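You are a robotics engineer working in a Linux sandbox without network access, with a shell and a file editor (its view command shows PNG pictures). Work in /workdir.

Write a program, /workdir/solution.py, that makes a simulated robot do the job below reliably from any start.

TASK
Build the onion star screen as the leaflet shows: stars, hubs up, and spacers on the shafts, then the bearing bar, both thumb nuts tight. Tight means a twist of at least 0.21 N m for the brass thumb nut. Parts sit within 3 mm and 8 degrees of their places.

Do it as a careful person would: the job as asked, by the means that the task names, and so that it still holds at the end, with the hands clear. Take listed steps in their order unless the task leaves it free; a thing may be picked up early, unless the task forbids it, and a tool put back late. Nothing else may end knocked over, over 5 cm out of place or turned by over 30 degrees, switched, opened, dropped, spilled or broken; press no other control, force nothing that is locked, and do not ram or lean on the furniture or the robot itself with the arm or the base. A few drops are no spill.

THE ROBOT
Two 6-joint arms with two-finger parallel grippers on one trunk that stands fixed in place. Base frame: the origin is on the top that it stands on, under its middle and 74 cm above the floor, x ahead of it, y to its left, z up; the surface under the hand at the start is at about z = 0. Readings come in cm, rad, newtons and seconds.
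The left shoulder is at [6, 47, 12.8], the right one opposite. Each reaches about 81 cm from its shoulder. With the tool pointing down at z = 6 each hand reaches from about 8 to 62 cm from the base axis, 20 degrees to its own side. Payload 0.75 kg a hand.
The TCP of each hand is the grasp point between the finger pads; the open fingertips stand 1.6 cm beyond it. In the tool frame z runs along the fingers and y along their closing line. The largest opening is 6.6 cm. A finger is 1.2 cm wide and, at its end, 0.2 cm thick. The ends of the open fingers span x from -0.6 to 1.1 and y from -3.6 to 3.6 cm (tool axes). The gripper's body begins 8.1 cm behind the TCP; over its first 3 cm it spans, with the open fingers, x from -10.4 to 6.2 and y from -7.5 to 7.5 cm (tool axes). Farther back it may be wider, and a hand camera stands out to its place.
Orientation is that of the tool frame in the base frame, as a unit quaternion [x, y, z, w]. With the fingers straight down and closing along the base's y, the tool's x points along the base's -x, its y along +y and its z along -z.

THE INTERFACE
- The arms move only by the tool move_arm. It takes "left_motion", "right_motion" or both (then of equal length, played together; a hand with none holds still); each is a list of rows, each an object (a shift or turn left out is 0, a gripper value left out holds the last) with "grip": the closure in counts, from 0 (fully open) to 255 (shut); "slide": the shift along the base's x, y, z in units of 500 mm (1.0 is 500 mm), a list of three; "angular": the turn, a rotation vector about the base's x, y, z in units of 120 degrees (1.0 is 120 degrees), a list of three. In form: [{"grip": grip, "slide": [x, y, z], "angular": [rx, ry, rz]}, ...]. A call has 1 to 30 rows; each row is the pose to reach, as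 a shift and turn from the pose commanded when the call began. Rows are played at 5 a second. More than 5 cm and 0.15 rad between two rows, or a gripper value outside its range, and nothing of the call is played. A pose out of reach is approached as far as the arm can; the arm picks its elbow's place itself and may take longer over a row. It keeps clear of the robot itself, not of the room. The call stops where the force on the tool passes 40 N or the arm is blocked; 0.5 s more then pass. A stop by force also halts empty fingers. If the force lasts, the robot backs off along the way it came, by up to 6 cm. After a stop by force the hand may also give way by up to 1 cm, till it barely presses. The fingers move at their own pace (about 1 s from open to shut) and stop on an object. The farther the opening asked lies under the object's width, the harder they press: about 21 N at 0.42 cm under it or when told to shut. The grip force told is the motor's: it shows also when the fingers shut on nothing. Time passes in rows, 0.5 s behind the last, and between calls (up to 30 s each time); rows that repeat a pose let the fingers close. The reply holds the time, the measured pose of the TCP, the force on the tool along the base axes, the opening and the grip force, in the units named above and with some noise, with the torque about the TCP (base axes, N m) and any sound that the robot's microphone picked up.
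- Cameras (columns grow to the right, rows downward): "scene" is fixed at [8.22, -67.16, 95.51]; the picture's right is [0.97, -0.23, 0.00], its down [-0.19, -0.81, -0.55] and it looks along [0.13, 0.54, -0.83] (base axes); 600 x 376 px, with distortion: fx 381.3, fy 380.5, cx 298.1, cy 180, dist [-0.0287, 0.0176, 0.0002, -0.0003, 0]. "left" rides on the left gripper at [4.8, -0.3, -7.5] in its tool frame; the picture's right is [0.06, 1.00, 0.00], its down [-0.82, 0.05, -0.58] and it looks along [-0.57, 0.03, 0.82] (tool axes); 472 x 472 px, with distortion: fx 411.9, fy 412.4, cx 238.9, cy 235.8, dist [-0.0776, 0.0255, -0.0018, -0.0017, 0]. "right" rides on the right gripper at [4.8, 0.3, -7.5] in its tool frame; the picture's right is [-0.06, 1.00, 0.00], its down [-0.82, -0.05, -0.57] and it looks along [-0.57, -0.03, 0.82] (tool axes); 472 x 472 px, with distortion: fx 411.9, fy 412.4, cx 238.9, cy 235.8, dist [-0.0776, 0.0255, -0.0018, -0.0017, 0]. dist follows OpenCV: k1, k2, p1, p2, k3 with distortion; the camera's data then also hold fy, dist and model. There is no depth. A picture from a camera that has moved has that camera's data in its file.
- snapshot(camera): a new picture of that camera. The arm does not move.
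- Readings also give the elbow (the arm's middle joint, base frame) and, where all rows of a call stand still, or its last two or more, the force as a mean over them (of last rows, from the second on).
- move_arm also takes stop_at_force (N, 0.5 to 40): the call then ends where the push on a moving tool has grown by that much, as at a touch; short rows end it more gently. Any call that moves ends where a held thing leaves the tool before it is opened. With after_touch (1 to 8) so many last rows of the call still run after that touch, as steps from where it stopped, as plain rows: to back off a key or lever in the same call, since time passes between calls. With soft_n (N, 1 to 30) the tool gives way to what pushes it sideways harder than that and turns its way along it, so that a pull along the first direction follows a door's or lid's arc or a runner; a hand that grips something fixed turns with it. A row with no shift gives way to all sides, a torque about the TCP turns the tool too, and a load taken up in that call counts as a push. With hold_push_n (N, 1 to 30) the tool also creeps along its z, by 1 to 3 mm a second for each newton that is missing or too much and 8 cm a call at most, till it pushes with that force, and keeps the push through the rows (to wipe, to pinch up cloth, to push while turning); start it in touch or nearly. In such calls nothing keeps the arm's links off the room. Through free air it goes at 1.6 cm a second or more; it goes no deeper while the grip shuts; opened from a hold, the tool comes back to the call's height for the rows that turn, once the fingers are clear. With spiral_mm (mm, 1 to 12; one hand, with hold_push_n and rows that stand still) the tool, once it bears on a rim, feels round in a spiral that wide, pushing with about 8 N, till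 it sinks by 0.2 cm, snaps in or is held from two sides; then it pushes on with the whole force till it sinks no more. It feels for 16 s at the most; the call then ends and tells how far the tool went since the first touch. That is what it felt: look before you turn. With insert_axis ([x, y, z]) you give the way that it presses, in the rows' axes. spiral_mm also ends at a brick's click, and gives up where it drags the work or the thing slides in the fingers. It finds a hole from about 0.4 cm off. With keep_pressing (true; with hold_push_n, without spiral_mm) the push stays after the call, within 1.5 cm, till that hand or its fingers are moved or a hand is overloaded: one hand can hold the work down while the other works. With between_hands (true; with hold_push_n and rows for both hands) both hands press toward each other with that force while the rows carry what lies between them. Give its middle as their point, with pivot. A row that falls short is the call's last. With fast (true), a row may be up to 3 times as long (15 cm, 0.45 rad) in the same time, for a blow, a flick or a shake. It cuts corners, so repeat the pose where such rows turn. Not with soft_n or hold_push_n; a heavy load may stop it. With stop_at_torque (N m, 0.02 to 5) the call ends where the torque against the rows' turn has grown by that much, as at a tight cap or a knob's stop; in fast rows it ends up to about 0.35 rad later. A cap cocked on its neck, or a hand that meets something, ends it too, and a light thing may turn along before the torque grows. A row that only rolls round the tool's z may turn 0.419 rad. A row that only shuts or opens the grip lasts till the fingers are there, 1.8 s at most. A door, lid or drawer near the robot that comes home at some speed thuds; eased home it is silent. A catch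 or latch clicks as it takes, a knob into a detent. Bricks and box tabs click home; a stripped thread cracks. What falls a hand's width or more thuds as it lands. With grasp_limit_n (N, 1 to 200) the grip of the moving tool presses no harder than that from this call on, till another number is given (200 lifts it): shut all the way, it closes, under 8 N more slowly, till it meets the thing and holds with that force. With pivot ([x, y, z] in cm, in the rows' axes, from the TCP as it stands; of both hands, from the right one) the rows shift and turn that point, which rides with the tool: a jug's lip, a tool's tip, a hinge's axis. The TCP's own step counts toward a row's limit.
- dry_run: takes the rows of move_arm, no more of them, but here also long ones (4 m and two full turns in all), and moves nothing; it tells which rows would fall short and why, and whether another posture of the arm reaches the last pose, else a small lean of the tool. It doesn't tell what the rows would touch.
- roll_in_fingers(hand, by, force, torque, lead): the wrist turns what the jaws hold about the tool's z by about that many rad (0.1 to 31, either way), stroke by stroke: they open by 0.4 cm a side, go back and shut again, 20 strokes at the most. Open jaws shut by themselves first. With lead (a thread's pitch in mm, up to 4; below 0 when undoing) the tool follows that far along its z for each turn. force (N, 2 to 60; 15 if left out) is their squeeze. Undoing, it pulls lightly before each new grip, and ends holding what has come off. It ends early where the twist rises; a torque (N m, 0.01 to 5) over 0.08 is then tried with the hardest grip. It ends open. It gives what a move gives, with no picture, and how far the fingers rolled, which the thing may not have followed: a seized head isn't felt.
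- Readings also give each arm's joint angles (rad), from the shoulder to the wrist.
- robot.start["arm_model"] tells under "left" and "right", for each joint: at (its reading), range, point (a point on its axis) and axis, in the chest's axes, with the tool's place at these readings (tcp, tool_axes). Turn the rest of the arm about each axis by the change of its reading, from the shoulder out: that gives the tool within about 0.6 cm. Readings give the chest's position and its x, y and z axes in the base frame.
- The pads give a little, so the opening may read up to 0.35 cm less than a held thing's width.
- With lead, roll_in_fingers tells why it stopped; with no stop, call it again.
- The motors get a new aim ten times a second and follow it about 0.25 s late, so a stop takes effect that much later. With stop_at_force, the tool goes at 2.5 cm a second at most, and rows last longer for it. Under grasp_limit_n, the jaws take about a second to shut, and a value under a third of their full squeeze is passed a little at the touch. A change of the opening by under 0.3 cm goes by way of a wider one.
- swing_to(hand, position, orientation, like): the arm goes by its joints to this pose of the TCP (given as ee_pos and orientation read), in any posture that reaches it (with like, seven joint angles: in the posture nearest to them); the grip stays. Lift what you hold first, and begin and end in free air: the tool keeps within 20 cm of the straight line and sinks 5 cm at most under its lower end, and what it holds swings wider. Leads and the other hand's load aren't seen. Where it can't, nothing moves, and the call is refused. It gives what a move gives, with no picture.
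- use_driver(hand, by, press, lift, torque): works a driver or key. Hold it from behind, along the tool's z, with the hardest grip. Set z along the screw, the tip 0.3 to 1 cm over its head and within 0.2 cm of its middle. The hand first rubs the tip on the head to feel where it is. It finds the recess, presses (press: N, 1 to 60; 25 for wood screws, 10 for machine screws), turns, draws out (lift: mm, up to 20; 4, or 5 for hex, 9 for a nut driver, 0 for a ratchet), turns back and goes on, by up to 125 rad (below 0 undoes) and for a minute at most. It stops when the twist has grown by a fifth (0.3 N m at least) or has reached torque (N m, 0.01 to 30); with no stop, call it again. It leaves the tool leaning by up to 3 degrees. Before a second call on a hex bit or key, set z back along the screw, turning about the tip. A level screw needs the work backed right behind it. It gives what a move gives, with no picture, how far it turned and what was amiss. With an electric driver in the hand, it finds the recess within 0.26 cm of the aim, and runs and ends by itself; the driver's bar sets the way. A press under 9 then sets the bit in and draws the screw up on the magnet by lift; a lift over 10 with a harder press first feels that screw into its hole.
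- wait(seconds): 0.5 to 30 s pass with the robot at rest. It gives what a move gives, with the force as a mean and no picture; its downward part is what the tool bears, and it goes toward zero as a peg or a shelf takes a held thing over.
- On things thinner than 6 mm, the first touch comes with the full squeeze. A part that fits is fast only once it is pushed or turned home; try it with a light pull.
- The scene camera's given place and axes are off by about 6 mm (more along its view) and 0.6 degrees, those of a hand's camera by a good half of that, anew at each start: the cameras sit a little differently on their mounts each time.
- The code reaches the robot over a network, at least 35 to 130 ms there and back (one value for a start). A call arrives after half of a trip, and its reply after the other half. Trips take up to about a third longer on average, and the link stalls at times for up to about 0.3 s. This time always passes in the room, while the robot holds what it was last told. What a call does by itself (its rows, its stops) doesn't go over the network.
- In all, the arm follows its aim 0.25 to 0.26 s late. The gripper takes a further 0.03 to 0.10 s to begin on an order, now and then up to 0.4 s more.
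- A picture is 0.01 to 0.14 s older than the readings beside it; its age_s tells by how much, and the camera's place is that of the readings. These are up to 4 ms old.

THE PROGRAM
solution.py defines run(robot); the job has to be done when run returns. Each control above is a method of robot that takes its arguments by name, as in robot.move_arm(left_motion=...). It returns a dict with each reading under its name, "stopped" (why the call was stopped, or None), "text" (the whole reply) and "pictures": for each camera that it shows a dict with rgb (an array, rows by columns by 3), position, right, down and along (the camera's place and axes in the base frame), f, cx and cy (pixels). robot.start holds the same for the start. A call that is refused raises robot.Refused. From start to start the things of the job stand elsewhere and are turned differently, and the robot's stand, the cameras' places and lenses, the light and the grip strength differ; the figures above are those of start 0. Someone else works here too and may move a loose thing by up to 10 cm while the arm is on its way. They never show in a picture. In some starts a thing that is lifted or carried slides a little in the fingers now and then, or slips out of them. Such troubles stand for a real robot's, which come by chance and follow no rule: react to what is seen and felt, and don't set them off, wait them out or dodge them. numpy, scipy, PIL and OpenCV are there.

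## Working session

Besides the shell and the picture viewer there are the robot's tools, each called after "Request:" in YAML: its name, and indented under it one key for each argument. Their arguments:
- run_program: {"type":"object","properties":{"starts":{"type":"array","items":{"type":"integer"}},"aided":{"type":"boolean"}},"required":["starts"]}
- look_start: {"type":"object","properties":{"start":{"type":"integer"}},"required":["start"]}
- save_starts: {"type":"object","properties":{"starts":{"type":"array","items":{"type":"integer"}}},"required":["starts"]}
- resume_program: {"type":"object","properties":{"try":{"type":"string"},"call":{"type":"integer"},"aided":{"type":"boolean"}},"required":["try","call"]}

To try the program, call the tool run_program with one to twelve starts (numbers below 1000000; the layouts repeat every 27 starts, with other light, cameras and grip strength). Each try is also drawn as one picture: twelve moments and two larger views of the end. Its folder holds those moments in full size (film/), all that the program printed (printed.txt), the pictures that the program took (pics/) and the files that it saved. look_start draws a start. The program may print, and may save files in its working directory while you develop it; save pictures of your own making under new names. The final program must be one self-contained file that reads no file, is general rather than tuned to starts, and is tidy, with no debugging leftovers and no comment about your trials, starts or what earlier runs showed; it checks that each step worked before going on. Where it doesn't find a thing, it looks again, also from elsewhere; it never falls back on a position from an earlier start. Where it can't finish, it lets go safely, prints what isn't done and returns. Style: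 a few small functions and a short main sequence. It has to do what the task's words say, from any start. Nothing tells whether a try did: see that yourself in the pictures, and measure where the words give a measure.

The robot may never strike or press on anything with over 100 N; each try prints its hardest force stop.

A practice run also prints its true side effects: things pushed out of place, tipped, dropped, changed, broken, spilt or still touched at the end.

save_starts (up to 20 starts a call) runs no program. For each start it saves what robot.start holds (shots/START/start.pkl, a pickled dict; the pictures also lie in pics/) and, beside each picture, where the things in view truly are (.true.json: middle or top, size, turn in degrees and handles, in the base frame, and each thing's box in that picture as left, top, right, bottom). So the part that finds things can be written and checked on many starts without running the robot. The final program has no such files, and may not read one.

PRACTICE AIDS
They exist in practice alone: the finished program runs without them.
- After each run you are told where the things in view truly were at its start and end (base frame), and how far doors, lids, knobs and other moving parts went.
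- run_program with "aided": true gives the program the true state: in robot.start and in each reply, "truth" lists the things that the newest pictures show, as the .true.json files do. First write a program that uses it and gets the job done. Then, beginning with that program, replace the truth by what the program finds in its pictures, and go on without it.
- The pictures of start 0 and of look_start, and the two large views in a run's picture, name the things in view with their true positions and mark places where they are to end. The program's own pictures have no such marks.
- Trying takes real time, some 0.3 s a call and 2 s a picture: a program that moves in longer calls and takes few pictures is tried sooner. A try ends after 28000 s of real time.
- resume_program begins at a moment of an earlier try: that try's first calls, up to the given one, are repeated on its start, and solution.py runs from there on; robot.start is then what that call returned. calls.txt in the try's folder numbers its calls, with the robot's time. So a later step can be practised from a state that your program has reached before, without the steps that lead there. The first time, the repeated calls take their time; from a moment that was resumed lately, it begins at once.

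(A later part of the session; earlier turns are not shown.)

View /workdir/view/a.png

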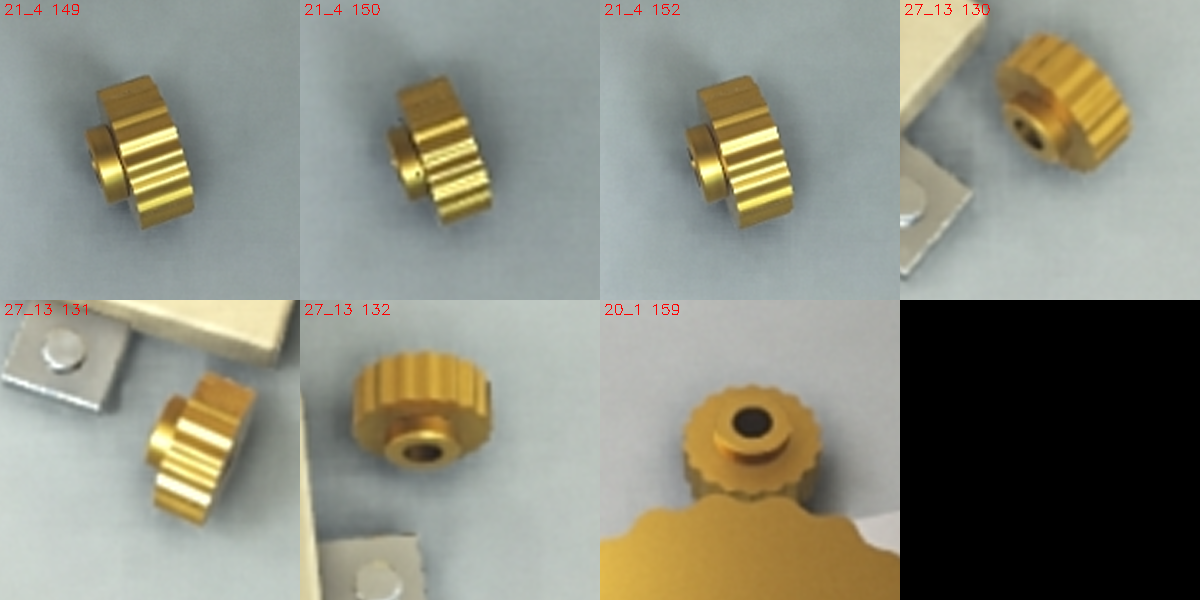

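```bash
cd /workdir && ls && wc -l src/*.py && cat build.sh && cat src/a_geo.py src/b_fit.py src/c_shapes.py
```

```text
base.py
build.sh
cal1.py
dev.py
ed.py
geo1.pkl
geo1.py
geo2.pkl
geo2.py
geo3.py
geo4.pkl
geo4.py
geo5.pkl
geo5.py
geo6.py
kin.py
lib0.py
mg.py
mont.py
pics
pj.py
plot.py
resume.py
runs
sel.py
shots
shp.py
solution.py
src
start0
stats.py
sv.py
t1.py
t10.py
t2.py
t3.py
t4.py
t5.py
t6.py
t7.py
t8.py
t9.py
t_cal.py
view
vis0.py
  109 src/a_geo.py
  142 src/b_fit.py
   86 src/c_shapes.py
  151 src/d_arm.py
  141 src/e_find.py
   60 src/f_cal.py
  110 src/g_world.py
  125 src/h_plan.py
   83 src/i_look.py
  100 src/j_carry.py
  124 src/k_fit.py
   78 src/l_main.py
   35 src/w_debug.py
   74 src/x_arm0.py
   21 src/x_bar1.py
   27 src/x_drop.py
   23 src/x_dry.py
   45 src/x_exp1.py
   25 src/x_exp2.py
   16 src/x_exp3.py
   34 src/x_nut1.py
   34 src/x_nut2.py
   29 src/x_nut3.py
   22 src/x_nut4.py
  215 src/x_oldwork.py
   24 src/x_set.py
 1933 total
#!/bin/bash
cd /workdir; cat src/[a-w]_*.py $@ > solution.py; python -c "import ast;ast.parse(open('solution.py').read())"; wc -l solution.py
import itertools
from contextlib import suppress
from dataclasses import dataclass
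from functools import cache, partial

import cv2
import numpy as np
from numpy.linalg import inv, norm
from scipy import ndimage
from scipy.optimize import least_squares
from scipy.spatial.transform import Rotation

# ---------------------------------------------------------------- poses (4 x 4, in cm and rad)

DEG = np.pi / 180
UP = np.array([0.0, 0.0, 1.0])


def shift(x=0.0, y=0.0, z=0.0):
    pose = np.eye(4)
    pose[:3, 3] = x, y, z
    return pose


def turn_x(angle):
    c, s = np.cos(angle), np.sin(angle)
    return np.array([[1, 0, 0, 0], [0, c, -s, 0], [0, s, c, 0], [0, 0, 0, 1]])


def turn_y(angle):
    c, s = np.cos(angle), np.sin(angle)
    return np.array([[c, 0, s, 0], [0, 1, 0, 0], [-s, 0, c, 0], [0, 0, 0, 1]])


def turn_z(angle):
    c, s = np.cos(angle), np.sin(angle)
    return np.array([[c, -s, 0, 0], [s, c, 0, 0], [0, 0, 1, 0], [0, 0, 0, 1]])


def from_twist(twist):
    pose = shift(*twist[:3])
    pose[:3, :3] = cv2.Rodrigues(np.asarray(twist[3:6], float))[0]
    return pose


def to_twist(pose):
    return np.r_[pose[:3, 3], Rotation.from_matrix(pose[:3, :3]).as_rotvec()]


def apply(pose, points):
    return np.asarray(points) @ pose[:3, :3].T + pose[:3, 3]


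def raised(pose, height):
    return shift(z=height) @ pose


def yaw_of(pose):
    return np.arctan2(-pose[0, 1], pose[1, 1])


def lean_of(pose):
    return np.arccos(np.clip(pose[2, 2], -1, 1))


def wrap(angle, period=2 * np.pi):
    return (angle + period / 2) % period - period / 2


def pointing(heading, tilt=0.0):
    """Tool turned to the heading, its fingers swung forward from straight down by the tilt."""
    return turn_z(heading) @ turn_y(np.pi - tilt)


def aiming(eye, target, heading):
    """Tool pose that has the hand camera at the eye, seeing the target between the fingertips."""
    upright = pointing(heading)
    swing = Rotation.align_vectors(np.subtract(target, eye), apply(upright, [-0.45, 0, 0.89]))[0]
    return from_twist(np.r_[eye, swing.as_rotvec()]) @ upright @ shift(-4.8, 0, 7.5)


# ---------------------------------------------------------------- kinematics

UPPER_ARM, FOREARM, HAND, CRANK = 30.585, 30.0, 19.97, 0.19596
JOINT_LOW = np.array([-2.9, -1.7, 0.55, -2.0, 0.2, -2.95])
JOINT_HIGH = np.array([2.9, 1.18, 2.95, 2.0, 2.15, 2.95])
FRICTION_LAG = np.array([1.0, 10.0, 8.0, 0.5, 5.0, 1.0]) / 1000


def forward(shoulder, q):
    return (shift(*shoulder) @ turn_z(q[0]) @ turn_y(q[1] + CRANK) @ shift(z=UPPER_ARM)
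            @ turn_y(q[2] - CRANK) @ shift(z=FOREARM) @ turn_z(q[3]) @ turn_y(q[4])
            @ turn_z(q[5]) @ shift(z=HAND))


def wrist_of(shoulder, pose):
    return pose[:3, 3] - HAND * pose[:3, 2] - shoulder


def inverse(shoulder, pose):
    x, y, z = wrist_of(shoulder, pose)
    cosine = (x * x + y * y + z * z - UPPER_ARM ** 2 - FOREARM ** 2) / (2 * UPPER_ARM * FOREARM)
    bend = np.arccos(np.clip(cosine, -1, 1))
    waist = np.arctan2(y, x)
    upper = np.arctan2(np.hypot(x, y), z) - np.arctan2(FOREARM * np.sin(bend), UPPER_ARM + FOREARM * np.cos(bend))
    m = (turn_z(waist) @ turn_y(upper + bend)).T @ pose
    return np.array([waist, upper - CRANK, bend + CRANK, np.arctan2(m[1, 2], m[0, 2]),
                     lean_of(m), np.arctan2(m[2, 1], -m[2, 0])])



# ---------------------------------------------------------------- fitting outlines to pictures
# An outline is an array of edge points. Each row holds a place, the edge's direction and the
# colour that is stronger on its left as the camera sees it (ANY where that isn't known).

ANY = np.zeros(3)
BRIGHT = np.ones(3) / 3
YELLOW = np.array([0.5, 0.5, -1.0])
ORANGE = np.array([0.6, 0.0, -0.6])
GREEN = np.array([-0.6, 1.0, -0.4])


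@dataclass
class Fit:
    pose: np.ndarray
    support: float
    information: np.ndarray


class View:
    """A hand camera's picture, scaled so that the table is white, and the pose of that camera."""

    def __init__(self, picture, camera, white):
        self.picture, self.camera = picture, camera
        self.image = cv2.GaussianBlur((picture["rgb"] / white).astype(np.float32), (0, 0), 0.8)
        self.open = np.zeros(self.image.shape[:2], np.uint8)
        self.open[3:-3, 3:-3] = 1

    def project(self, points, pose=np.eye(4)):
        local = apply(inv(self.camera) @ pose, points)
        x, y = np.moveaxis(local[..., :2] / np.maximum(local[..., 2:], 0.01), -1, 0)
        lens = self.picture
        k1, k2, p1, p2, _ = lens["dist"]
        r2 = np.minimum(x * x + y * y, 2.0)
        gain = 1 + k1 * r2 + k2 * r2 * r2 + np.clip(2 * p1 * y + 2 * p2 * x, -0.1, 0.1)
        return np.stack([lens["f"] * (x * gain + p2 * r2) + lens["cx"],
                         lens["fy"] * (y * gain + p1 * r2) + lens["cy"]], -1)

    def cover(self, points, pose):
        """Leave out the part of the picture that a convex body hides."""
        hull = cv2.convexHull(self.project(points, pose).clip(-5000, 5000).astype(np.int32))
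        cv2.fillConvexPoly(self.open, hull, 0)
        cv2.polylines(self.open, [hull], True, 0, 10)

    def shows(self, pixels):
        column, row = np.moveaxis(pixels.clip(0, len(self.open) - 1).astype(int), -1, 0)
        return self.open[row, column] > 0

    def colours(self, pixels):
        return cv2.remap(self.image, pixels.astype(np.float32), None, cv2.INTER_LINEAR,
                         borderMode=cv2.BORDER_REPLICATE)

    def match(self, shape, pose, reach):
        """For each edge point in view: its place, the picture's edge nearest to it, its normal, found or not."""
        edges = shape((inv(pose) @ self.camera)[:3, 3])
        pixels = self.project(edges[:, :3], pose)
        along = self.project(edges[:, :3] + 0.01 * edges[:, 3:6], pose) - pixels
        along /= norm(along, axis=1, keepdims=True) + 1e-12
        left = along[:, ::-1] * [1, -1]
        steps = np.arange(-reach - 1, reach + 1.01, 0.5)
        line = pixels[:, None] + left[:, None] * steps[:, None]
        profile = sum(self.colours(line + k * along[:, None]) for k in (-1.5, 0, 1.5)) / 3
        slope = (profile[:, 2:] - profile[:, :-2]) / (0.3 + 0.7 * profile[:, 1:-1].mean(2, keepdims=True))
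        rise = np.where(edges[:, 6:].any(1, keepdims=True), (slope * edges[:, None, 6:]).sum(2),
                        norm(slope, axis=2) / 2)
        peaks = (rise[:, 1:-1] >= rise[:, 2:]) & (rise[:, 1:-1] > rise[:, :-2]) & (rise[:, 1:-1] > 0.016)
        merit = peaks * rise[:, 1:-1] * np.exp(-(steps[2:-2] / reach) ** 2)
        best = merit.argmax(1)
        before, top, after = (rise[np.arange(len(best)), best + k] for k in range(3))
        offset = steps[best + 2] + 0.25 * (before - after) / np.minimum(before - 2 * top + after, -1e-9)
        targets = pixels + left * offset[:, None]
        shown, found = self.shows(pixels), peaks.any(1) & self.shows(targets)
        return edges[shown, :3], targets[shown], left[shown], found[shown]

    def fit(self, shape, guess, spread, reaches):
        """Move a shape onto the picture's edges. The spread tells how far off the guess may be, in its own axes."""
        pose, stiffness = guess, np.diag(1 / np.square(spread))
        for reach in reaches:
            points, targets, left, found = self.match(shape, pose, reach)
            if found.sum() < 10:
                return Fit(guess, 0.0, np.zeros((6, 6)))
            for _ in range(3):
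                misses = np.array([((self.project(points, pose @ from_twist(nudge)) - targets) * left).sum(1)[found]
                                   for nudge in np.eye(7, 6) * 1e-4])
                miss, slopes = misses[6], (misses[:6] - misses[6]) / 1e-4
                weighted = slopes / (1 + (4 * miss / reach) ** 2) / (0.5 * reach) ** 2
                information = weighted @ slopes.T
                pull = weighted @ miss + stiffness @ to_twist(inv(guess) @ pose)
                pose = pose @ from_twist(-np.linalg.solve(information + stiffness, pull))
        return Fit(pose, np.exp(-miss ** 2 / 2).sum() / len(found), information)


def straight(start, end, count, colour=ANY):
    start, span = np.array(start, float), np.subtract(end, start)
    places = start + span * (np.arange(count)[:, None] + 0.5) / count
    return np.c_[places, np.tile(np.r_[span / norm(span), colour], (count, 1))]


def arc(y, z, radius, count, colour=ANY, first=0.0, last=2 * np.pi):
    angles = first + (last - first) * (np.arange(count) + 0.5) / count
    c, s = np.cos(angles), np.sin(angles)
    return np.c_[radius * c, y + radius * s, np.full(count, z), -s, c, np.zeros(count), np.tile(colour, (count, 1))]


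def chain(corners, z, gap, colour=ANY):
    return np.vstack([straight((*a, z), (*b, z), max(1, round(norm(np.subtract(b, a)) / gap)), colour)
                      for a, b in zip(corners, corners[1:])])


def hexagon(radius, y=0.0):
    return [(radius * np.cos(k * np.pi / 3), y + radius * np.sin(k * np.pi / 3)) for k in range(7)]


def facing(edges, eye):
    return (eye[0] - edges[:, 0]) * edges[:, 4] > (eye[1] - edges[:, 1]) * edges[:, 3]


def silhouette(rim, foot, eye):
    """Outline of an upright prism: its top rim on the far side and its foot on the near side."""
    edges = rim.copy()
    edges[facing(rim, eye), 2] = foot
    return edges


def flanks(y, radius, foot, top, eye, count, colour=ANY):
    bearing = np.arctan2(eye[1] - y, eye[0])
    half = np.arccos(min(1.0, radius / np.hypot(eye[1] - y, eye[0])))
    right, left = ((radius * np.cos(a), y + radius * np.sin(a)) for a in (bearing + half, bearing - half))
    count = count if half > 1 else 0
    return np.vstack([straight((*right, foot), (*right, top), count, colour),
                      straight((*left, top), (*left, foot), count, colour)])


def unhidden(edges, eye, cylinders):
    """The edge points that none of the upright cylinders (y, radius, foot, top) hides."""
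    for y, radius, foot, top in cylinders:
        ray, origin = eye - edges[:, :3], edges[:, :2] - [0, y]
        low, high = (np.clip((z - edges[:, 2]) / ray[:, 2], 0, 1) for z in (foot, top))
        nearest = np.clip(-(origin * ray[:, :2]).sum(1) / (ray[:, :2] ** 2).sum(1), low, high)
        edges = edges[(high < 1e-4) | (norm(origin + nearest[:, None] * ray[:, :2], axis=1) > radius)]
    return edges


# ---------------------------------------------------------------- the kit
# Each thing has its origin under its middle. Hexagons have a corner on x; frame and bar run along y.

SHAFTS, POSTS = (-5.9, 0.0, 5.9), (-11.8, 11.8)
COLLAR_TOP, HEX_TOP, POST_TOP, SHAFT_TOP, STUD_TOP = 1.81, 12.27, 12.97, 14.2, 14.97
HUB_HEIGHT, BAR_HEIGHT, NUT_HEIGHT, REST_HEIGHT = 2.2, 0.8, 1.6, 1.4
BASE_CORNERS = np.array([(1, -1), (1, 1), (-1, 1), (-1, -1), (1, -1)]) * [4.43, 13.44]
BASE_RIM = chain(BASE_CORNERS, 1.35, 0.5, YELLOW)
UPRIGHTS = ([(y, 0.66, 1.9, HEX_TOP) for y in SHAFTS] + [(y, 0.42, HEX_TOP, 14.0) for y in SHAFTS]
            + [(y, 0.74, 1.4, 12.9) for y in POSTS] + [(y, 0.34, POST_TOP, 14.9) for y in POSTS])
STAR_ARM = np.array([(0.98, -1.24), (1.8, -1.35), (2.57, -1.22), (3.28, -0.81), (3.8, -0.24), (4.1, 0.36),
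                     (3.77, 0.57), (3.29, -0.04), (2.75, -0.4), (2.13, -0.51), (1.57, -0.3)])
STAR_ARMS = [STAR_ARM @ turn_z(k * np.pi / 3)[:2, :2] for k in range(6)]
STAR_RIM = np.vstack([chain(corners, 1.11, 0.3) for corners in STAR_ARMS])
BORE = chain(hexagon(0.845), HUB_HEIGHT, 0.12, -BRIGHT)
NUT_KNURL = chain([(1.45 + 0.05 * np.cos(18 * angle)) * turn_z(angle)[:2, 0]
                   for angle in np.linspace(0, 2 * np.pi, 109)], NUT_HEIGHT, 1)
BAR_RIM = np.vstack([chain(np.array(side) * k, BAR_HEIGHT, 0.5, BRIGHT) for k in (1, -1)
                     for side in ([(2.0, -12.5), (2.0, 12.5)], [(1, 13.5), (-1, 13.5)])])
BAR_HOLES = np.vstack([arc(y, BAR_HEIGHT, 0.525, 16, -BRIGHT) for y in SHAFTS]
                      + [arc(y, BAR_HEIGHT, 0.43, 12, -BRIGHT) for y in POSTS])
LEAFLET = np.array([(19.5, 21, 33.8), (0, 21, 0), (0, -21, 0), (19.5, -21, 33.8), (19.5, -21, 0), (19.5, 21, 0)])
FINGER = np.array([(-0.15, 0, 1.65), (0.9, 0, 1.65), (0.9, 0.2, 1.65), (2.05, 2.85, -4.5),
                   (-2.3, 0.6, -4.5), (-4, 1, -9), (-2, 5, -6)])


def base_shape(eye):
    collars = [silhouette(arc(y, COLLAR_TOP, 1.685, 28, -YELLOW), 1.35, eye) for y in SHAFTS]
    return unhidden(np.vstack([silhouette(BASE_RIM, 0.0, eye)] + collars), eye, UPRIGHTS)


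def frame_shape(eye):
    edges = [flanks(y, 0.48, 13.0, 13.9, eye, 4) for y in SHAFTS]
    edges += [straight((*corner, 2.2), (*corner, 12.1), 12) for y in SHAFTS for corner in hexagon(0.81, y)[:6]]
    edges += [chain(hexagon(0.81, y), HEX_TOP, 0.3) for y in SHAFTS]
    for y in POSTS:
        edges += [flanks(y, 0.79, 2.0, 12.8, eye, 20), flanks(y, 0.39, 13.4, 14.8, eye, 5), arc(y, POST_TOP, 0.79, 14)]
    return np.vstack([base_shape(eye), unhidden(np.vstack(edges), eye, UPRIGHTS)])


def star_outline(colour, eye):
    arms = unhidden(silhouette(STAR_RIM, 0.1, eye), eye, [(0, 1.5, 0, HUB_HEIGHT)])
    arms[:, 6:] = colour
    hub = arc(0, 2.15, 1.48, 40)
    return np.vstack([arms, hub[~facing(hub, eye)]])


def spacer_outline(eye):
    return np.vstack([silhouette(arc(0, 2.13, 1.49, 60, -BRIGHT), 0.06, eye), flanks(0, 1.49, 0.2, 2.0, eye, 6, -BRIGHT)])


def nut_outline(eye):
    return silhouette(arc(0, NUT_HEIGHT, 1.44, 70, YELLOW), 0.48, eye)


def nut_shape(eye):
    near = NUT_KNURL[NUT_KNURL[:, :2] @ eye[:2] > 2.1 + 0.45 * norm(eye[:2])]
    near[:, 2] = 0.5
    return np.vstack([NUT_KNURL, near, arc(0, NUT_HEIGHT, 0.428, 30)])


def with_holes(outline, holes):
    return outline, lambda eye: np.vstack([outline(eye), holes])


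def bar_outline(eye):
    return np.vstack([BAR_RIM] + [arc(y, BAR_HEIGHT, 0.925, 24, ORANGE) for y in SHAFTS])


def block(xs, ys, zs, gap=0.9):
    """Points on the faces of a box."""
    ticks = [np.linspace(low, high, int(np.ceil((high - low) / gap)) + 1) for low, high in (xs, ys, zs)]
    points = np.stack(np.meshgrid(*ticks), -1).reshape(-1, 3)
    return points[((points == points.min(0)) | (points == points.max(0))).any(1)]


@cache
def hand_body(opening):
    """Points on the hand, in the tool frame."""
    finger = np.vstack([block((-0.3 - 2.3 * t, 0.95 + 2.0 * t), (0.5 * t, 0.25 + 2.55 * t), (z, z))
                        for z in np.linspace(1.65, -7, 12) for t in [min(1, (1.65 - z) / 6.15)]]) + [0, opening / 2, 0]
    return np.vstack([finger, finger * [1, -1, 1], block((-3.5, 3), (-7.4, 7.4), (-9.8, -7)),
                      block((3, 6.2), (-1.2, 1.2), (-9.2, -7)), block((-11, -3.5), (-2.8, 2.8), (-13.5, -9.4)),
                      block((-3.5, 3.5), (-3.5, 3.5), (-23, -9.8), 1.8)])
```

```bash
cd /workdir && cat src/d_arm.py src/e_find.py
```

```text
# ---------------------------------------------------------------- one arm

WIDE_OPEN = 6.6
ELBOW_ROOM = 51.0
SLACK = np.zeros(6)


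class Trouble(Exception):
    """A step didn't work."""


def camera_pose(picture):
    axes = Rotation.from_matrix(np.c_[picture["right"], picture["down"], picture["along"]])
    return from_twist(np.r_[picture["position"], axes.as_rotvec()])


class Arm:
    """Moves an arm in true poses. Its errors are six joint offsets, six joint gains and the camera mount's twist."""

    def __init__(self, robot, side):
        self.robot, self.side = robot, side
        self.shoulder = np.add(robot.start["arm_model"][side]["point"][1], robot.start["chest position"]).round(1)
        self.sign = np.sign(self.shoulder[1])
        self.posture = np.array([-self.sign, 0.6, 1.0, 0.0, 1.4, 0.0])
        self.errors = np.zeros(18)
        self.white = np.full(3, 150.0)
        self.way = SLACK
        self.note(robot.start)
        self.given_mount = inv(self.reading) @ camera_pose(robot.start["pictures"][side])
        self.goal, self.asked = self.joints(), self.reading[:3, :3]
        self.shunned = []

    def note(self, reply):
        turn = Rotation.from_quat(reply[self.side + "_orientation"])
        self.reading = from_twist(np.r_[reply[self.side + "_ee_pos"], turn.as_rotvec()])
        self.width = reply[self.side + "_width"]
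        self.force = np.array(reply[self.side + "_contact_force"])
        self.holding = self.width > 0.4 and reply[self.side + "_grasp_force"] > 5
        self.reply = reply
        for k in reply:  # DEBUG
            if not k.startswith(('left', 'right', 'chest', 'pictures', 'text', 'time', 'stopped', 'arm_model', 'truth')): print('KEY', k, reply[k], reply['time'])  # DEBUG
        return reply

    def offsets(self, q):
        return self.errors[:6] + self.errors[6:12] * (q - self.posture)

    def joints(self, reading=None):
        q = inverse(self.shoulder, self.reading if reading is None else reading)
        return q + self.offsets(q)

    def pose(self, reading=None):
        return forward(self.shoulder, self.joints(reading))

    def aim(self):
        return forward(self.shoulder, self.goal)

    def mount(self):
        return self.given_mount @ from_twist(self.errors[12:])

    def rebase(self, share=1.0):
        """Count further moves from where the arm has got to."""
        self.goal = self.goal + share * (self.joints() - self.goal)

    def command(self):
        """The pose to ask for: each joint leads its goal by as much as friction will hold it back."""
        return forward(self.shoulder, self.goal - self.offsets(self.goal) + FRICTION_LAG * self.way)

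    def play(self, path, opening=None, way=None, **options):
        """Run through a list of joint angles. False if the arm was stopped or fell short."""
        for first in range(0, len(path), 30):
            rows, start = [], self.command()
            skew = self.asked @ start[:3, :3].T
            for q in path[first:first + 30]:
                self.way = np.clip(self.way + (q - self.goal) / 0.0005, -1, 1) if way is None else way
                self.goal = q
                pose = self.command()
                rows.append({"slide": list((pose - start)[:3, 3] / 50),
                             "angular": list(skew @ to_twist(pose @ inv(start))[3:] / (120 * DEG))})
                if opening is not None:
                    rows[-1]["grip"] = round(255 * (1 - opening / WIDE_OPEN))
            self.note(self.robot.move_arm(**{self.side + "_motion": rows}, **options))
            self.asked = skew @ pose[:3, :3]
            MOVES.append(dict(side=self.side, start=start, end=pose, goal=self.goal, way=self.way, joints=self.joints(), rows=len(rows), pic=len(LOG), tag=[sys._getframe(k).f_code.co_name for k in (1, 2, 3)], reply={k.replace(self.side + '_', ''): v for k, v in self.reply.items() if k.startswith((self.side, 'time', 'stopped'))}))  # DEBUG
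            if self.reply["stopped"] or "out of reach" in self.reply["text"]:
                print('STOP', self.side, (self.reply['stopped'] or self.reply['text'].split('out of reach')[1][:200]).split(';')[0][11:], self.reply['time'], self.pose()[:3, 3].round(2), self.force)  # DEBUG
                self.way, self.asked = SLACK, self.reading[:3, :3]
                self.rebase()
                return False
        return True

    def reaches(self, pose, spare=0.0):
        q = inverse(self.shoulder, pose)
        read = q - self.offsets(q)
        elbow_y = self.shoulder[1] + UPPER_ARM * np.sin(q[1] + CRANK) * np.sin(q[0])
        return min(*(read - JOINT_LOW), *(JOINT_HIGH - read), (ELBOW_ROOM - elbow_y) / 20) > spare

    def line(self, poses, stride):
        """Joint angles along straight lines through the poses, in rows that are a stride apart at most."""
        path, ahead = [self.goal], [inverse(self.shoulder, pose) for pose in poses]
        while ahead:
            here, there = forward(self.shoulder, path[-1]), forward(self.shoulder, ahead[0])
            step = to_twist(inv(here) @ there)
            rows = max(norm(step[:3]) / stride, norm(step[3:]) / 0.08)
            count = np.ceil(rows)
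            if rows < 1.15:
                path.append(ahead.pop(0))
            else:
                between = forward(self.shoulder, path[-1] + (ahead[0] - path[-1]) / count)
                between[:3, 3] = (here + (there - here) / count)[:3, 3]
                ahead.insert(0, inverse(self.shoulder, between))
            if len(path) + len(ahead) > 400:
                raise Trouble("the way is out of reach")
        return path[1:] + path[-1:]

    def move(self, *poses, stride=2.6, **options):
        return self.play(self.line(poses, stride), **options)

    def grip(self, opening, **options):
        self.play([self.goal] * 4, opening, **options)

    def settle(self, pose, tolerance, points=((0, 0, 1.6),)):
        """Come down on a pose in free air, again and again, until the points of the tool are where they should be."""
        for attempt in range(10):
            self.move(raised(pose, 0.6), raised(pose, 0.6), raised(pose, 0.3), pose, stride=1.5)
            miss = apply(self.pose(), points) - apply(pose, points)
            if norm(miss * [1, 1, 0.35], axis=1).max() < tolerance:
                break
            self.rebase(0.35 if attempt else 0.7)
        dbg('settle', attempt + 1, miss)  # DEBUG

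    def view(self, picture, reading, width):
        reading = reading.copy()
        reading[:3, :3] = (camera_pose(picture) @ inv(self.given_mount))[:3, :3]
        view = View(picture, self.pose(reading) @ self.mount(), self.white)
        view.reading, view.width = reading, width
        for side in (1, -1):
            view.cover((FINGER + [0, width / 2, 0]) * [1, side, 1], self.pose(reading))
        return view

    def look(self):
        picture = self.robot.snapshot(camera=self.side)["pictures"][self.side]
        LOG.append(dict(side=self.side, picture=picture, reading=self.reading, width=self.width, errors=self.errors.copy(), white=self.white, given=self.given_mount, tag=sys._getframe(1).f_code.co_name, truth=TRUTH[0]))  # DEBUG
        return self.view(picture, self.reading, self.width)
import sys, pickle  # DEBUG
LOG, NOTE, MOVES = [], [''], []  # DEBUG
def dbg(*a):  # DEBUG
    print('  [%d]' % len(LOG), *[np.round(x, 2).tolist() if isinstance(x, (np.ndarray, float, np.floating)) else x for x in a])  # DEBUG
def brief(p):  # DEBUG
    t = to_twist(p @ turn_z(-yaw_of(p))); return np.r_[t[:3], (t[3:5] / DEG).round(1), round(yaw_of(p) / DEG, 1)]  # DEBUG


# ---------------------------------------------------------------- finding things by colour and shape

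CELL = 0.2


def grid_of(radius):
    ticks = CELL * np.arange(-round(radius / CELL), round(radius / CELL) + 1)
    return np.stack(np.meshgrid(ticks, ticks, [0.0], indexing="ij"), -1)[:, :, 0]


def ramp(value, low, high):
    return np.clip((value - low) / (high - low), 0, 1)


def likeness(colours, name):
    """How much each pixel looks like the named stuff, from 0 to 1."""
    red, green, blue = np.moveaxis(np.log(colours + 0.03), -1, 0)
    warm, yellow = red - green, green - blue
    if name == "frame":
        return ramp(yellow, 0.08, 0.22) * ramp(abs(warm - 0.12), 0.3, 0.2)
    if name == "orange star":
        return ramp(warm, 0.3, 0.5)
    if name == "green star":
        return ramp(-warm, 0.2, 0.4)
    if name == "spacer":
        return ramp(colours.max(-1), 0.65, 0.48) * ramp(abs(warm) + abs(yellow), 0.45, 0.3)
    if name == "thumb nut":
        return ramp(yellow, 0.15, 0.35) * ramp(abs(warm - 0.2), 0.32, 0.22)
    return ramp(red - blue, 0.3, 0.6)


def spots(view, name, stencil, around, radius, yaws):
    """Poses, best first, where the stuff fills a stencil's inside but not its surround; each with its score."""
    grid = grid_of(radius)
    pixels = view.project(grid, around)
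    evidence = ((2 * likeness(view.colours(pixels), name) - 1) * view.shows(pixels)).astype(np.float32)
    scores = []
    for yaw in yaws:
        inside, surround = stencil(yaw)
        kernel = (inside / inside.sum() - surround / surround.sum()) / 2
        scores.append(cv2.filter2D(evidence, -1, kernel.astype(np.float32), borderType=cv2.BORDER_CONSTANT))
    best, turn = np.max(scores, 0), np.argmax(scores, 0)
    peaks = zip(*np.nonzero((best == ndimage.maximum_filter(best, 21)) & (best > 0.2)))
    return [(best[at], around @ shift(*grid[at]) @ turn_z(yaws[turn[at]])) for at in sorted(peaks, key=lambda at: -best[at])]


def frame_stencil(yaw):
    beyond = (abs(apply(turn_z(-yaw), grid_of(17))[..., :2]) - BASE_CORNERS[1]).max(-1)
    return beyond < 0, (beyond > 0) & (beyond < 2)


@cache
def star_stencil(yaw):
    distance = norm(grid_of(5), axis=-1)
    star = (distance < 1.5).astype(np.uint8)
    cv2.fillPoly(star, [((corners @ turn_z(-yaw)[:2, :2] + 5) / CELL)[:, ::-1].round().astype(np.int32)
                        for corners in STAR_ARMS], 1)
    return star > 0, (star == 0) & (distance < 4.6)


def disc_stencil(yaw):
    distance = norm(grid_of(3), axis=-1)
    return distance < 1.45, (distance > 1.7) & (distance < 2.8)


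def bushes_stencil(yaw):
    distance = np.min([norm(apply(turn_z(-yaw), grid_of(8)) - [0, y, 0], axis=-1) for y in SHAFTS], 0)
    return (distance > 0.5) & (distance < 0.9), (distance > 1.1) & (distance < 1.9)


@dataclass(eq=False)
class Kind:
    """A sort of part. It looks the same after a turn by its period; the fingertips hold it at one of its grip heights."""
    name: str
    outline: object
    shape: object
    stencil: object
    period: float
    height: float
    width: float
    grip_heights: tuple


ORANGE_STAR = Kind("orange star", *with_holes(partial(star_outline, ORANGE), BORE), star_stencil, 60 * DEG, HUB_HEIGHT, 3.0, (1.5,))
GREEN_STAR = Kind("green star", *with_holes(partial(star_outline, GREEN), BORE), star_stencil, 60 * DEG, HUB_HEIGHT, 3.0, (1.5,))
SPACER = Kind("spacer", *with_holes(spacer_outline, BORE), disc_stencil, 60 * DEG, HUB_HEIGHT, 3.0, (0.8, 1.5))
NUT = Kind("thumb nut", nut_outline, nut_shape, disc_stencil, 20 * DEG, NUT_HEIGHT, 3.0, (0.4,))
BAR = Kind("bearing bar", *with_holes(bar_outline, BAR_HOLES), bushes_stencil, 180 * DEG, BAR_HEIGHT, 4.0, (-0.2,))
KIT = {ORANGE_STAR: 6, GREEN_STAR: 2, SPACER: 7, NUT: 2, BAR: 1}


@dataclass(eq=False)
class Part:
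    kind: Kind
    pose: np.ndarray
    support: float = 1.0

    def distance(self, pose):
        return norm((self.pose - pose)[:2, 3])


def fit_part(view, kind, guess, spread):
    """Fit the outline first, then the whole shape. A round outline leaves the turn open, so several are tried."""
    is_round = kind.stencil is disc_stencil
    turns = kind.period * np.array([0, 0.25, -0.25, 0.5] if is_round else [0])
    scale = view.picture["f"] / norm((view.camera - guess)[:3, 3])
    reaches = [max(2, round(scale * span)) for span in (1.3, 0.7, 0.35, 0.2, 0.1, 0.05)]
    rough = view.fit(kind.outline, guess, spread[:5] + [0.002] if is_round else spread, reaches[:4]).pose
    fits = [view.fit(kind.shape, rough @ turn_z(turn), spread, reaches[3:]) for turn in turns]
    return max(fits, key=lambda fit: fit.support)


def find_standing(view, kind, around, radius):
    """The parts of a kind that stand upright in a square round a place."""
    foot, level = (REST_HEIGHT, BAR_HEIGHT) if kind is BAR else (0.0, 1.0)
    yaws = [0.0] if kind.stencil is disc_stencil else np.arange(0, kind.period, 5 * DEG)
    parts = []
    for score, spot in spots(view, kind.name, kind.stencil, shift(*around[:2, 3], foot + level), radius, yaws):
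        if score > 0.4:
            fit = fit_part(view, kind, raised(spot, -level), [1, 1, 0.2, 0.004, 0.004, 0.3])
            DET.append((kind.name, score, fit.support, fit.pose))  # DEBUG
            parts += [Part(kind, fit.pose, fit.support * score)] * bool(fit.support > 0.65)
    return parts
DET = []  # DEBUG


def find_leaflet(views):
    """The pose at which the leaflet's white margin is brightest against what lies beside it."""
    edge = np.vstack([straight(a, b, 16) for a, b in zip(LEAFLET[:3], LEAFLET[1:4])])
    inward = 0.45 * np.cross([-0.866, 0, 0.5], edge[:, 3:6])
    places = np.array(list(itertools.product(np.arange(44, 64, 0.4), np.arange(-14, 14, 0.4), [0])))
    yaws = np.arange(-3, 4) * DEG
    scores = np.zeros((len(yaws), len(places)))
    for (row, yaw), view in itertools.product(enumerate(yaws), views):
        inner, outer = (view.project(places[:, None] + apply(turn_z(yaw), edge[:, :3] + k * inward)) for k in (1, -1))
        rise = (view.colours(inner) - view.colours(outer)).mean(-1)
        scores[row] += (rise.clip(-0.1, 0.25) * view.shows(inner) * view.shows(outer)).sum(1)
    row, place = np.unravel_index(scores.argmax(), scores.shape)
    return shift(*places[place]) @ turn_z(yaws[row])
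```

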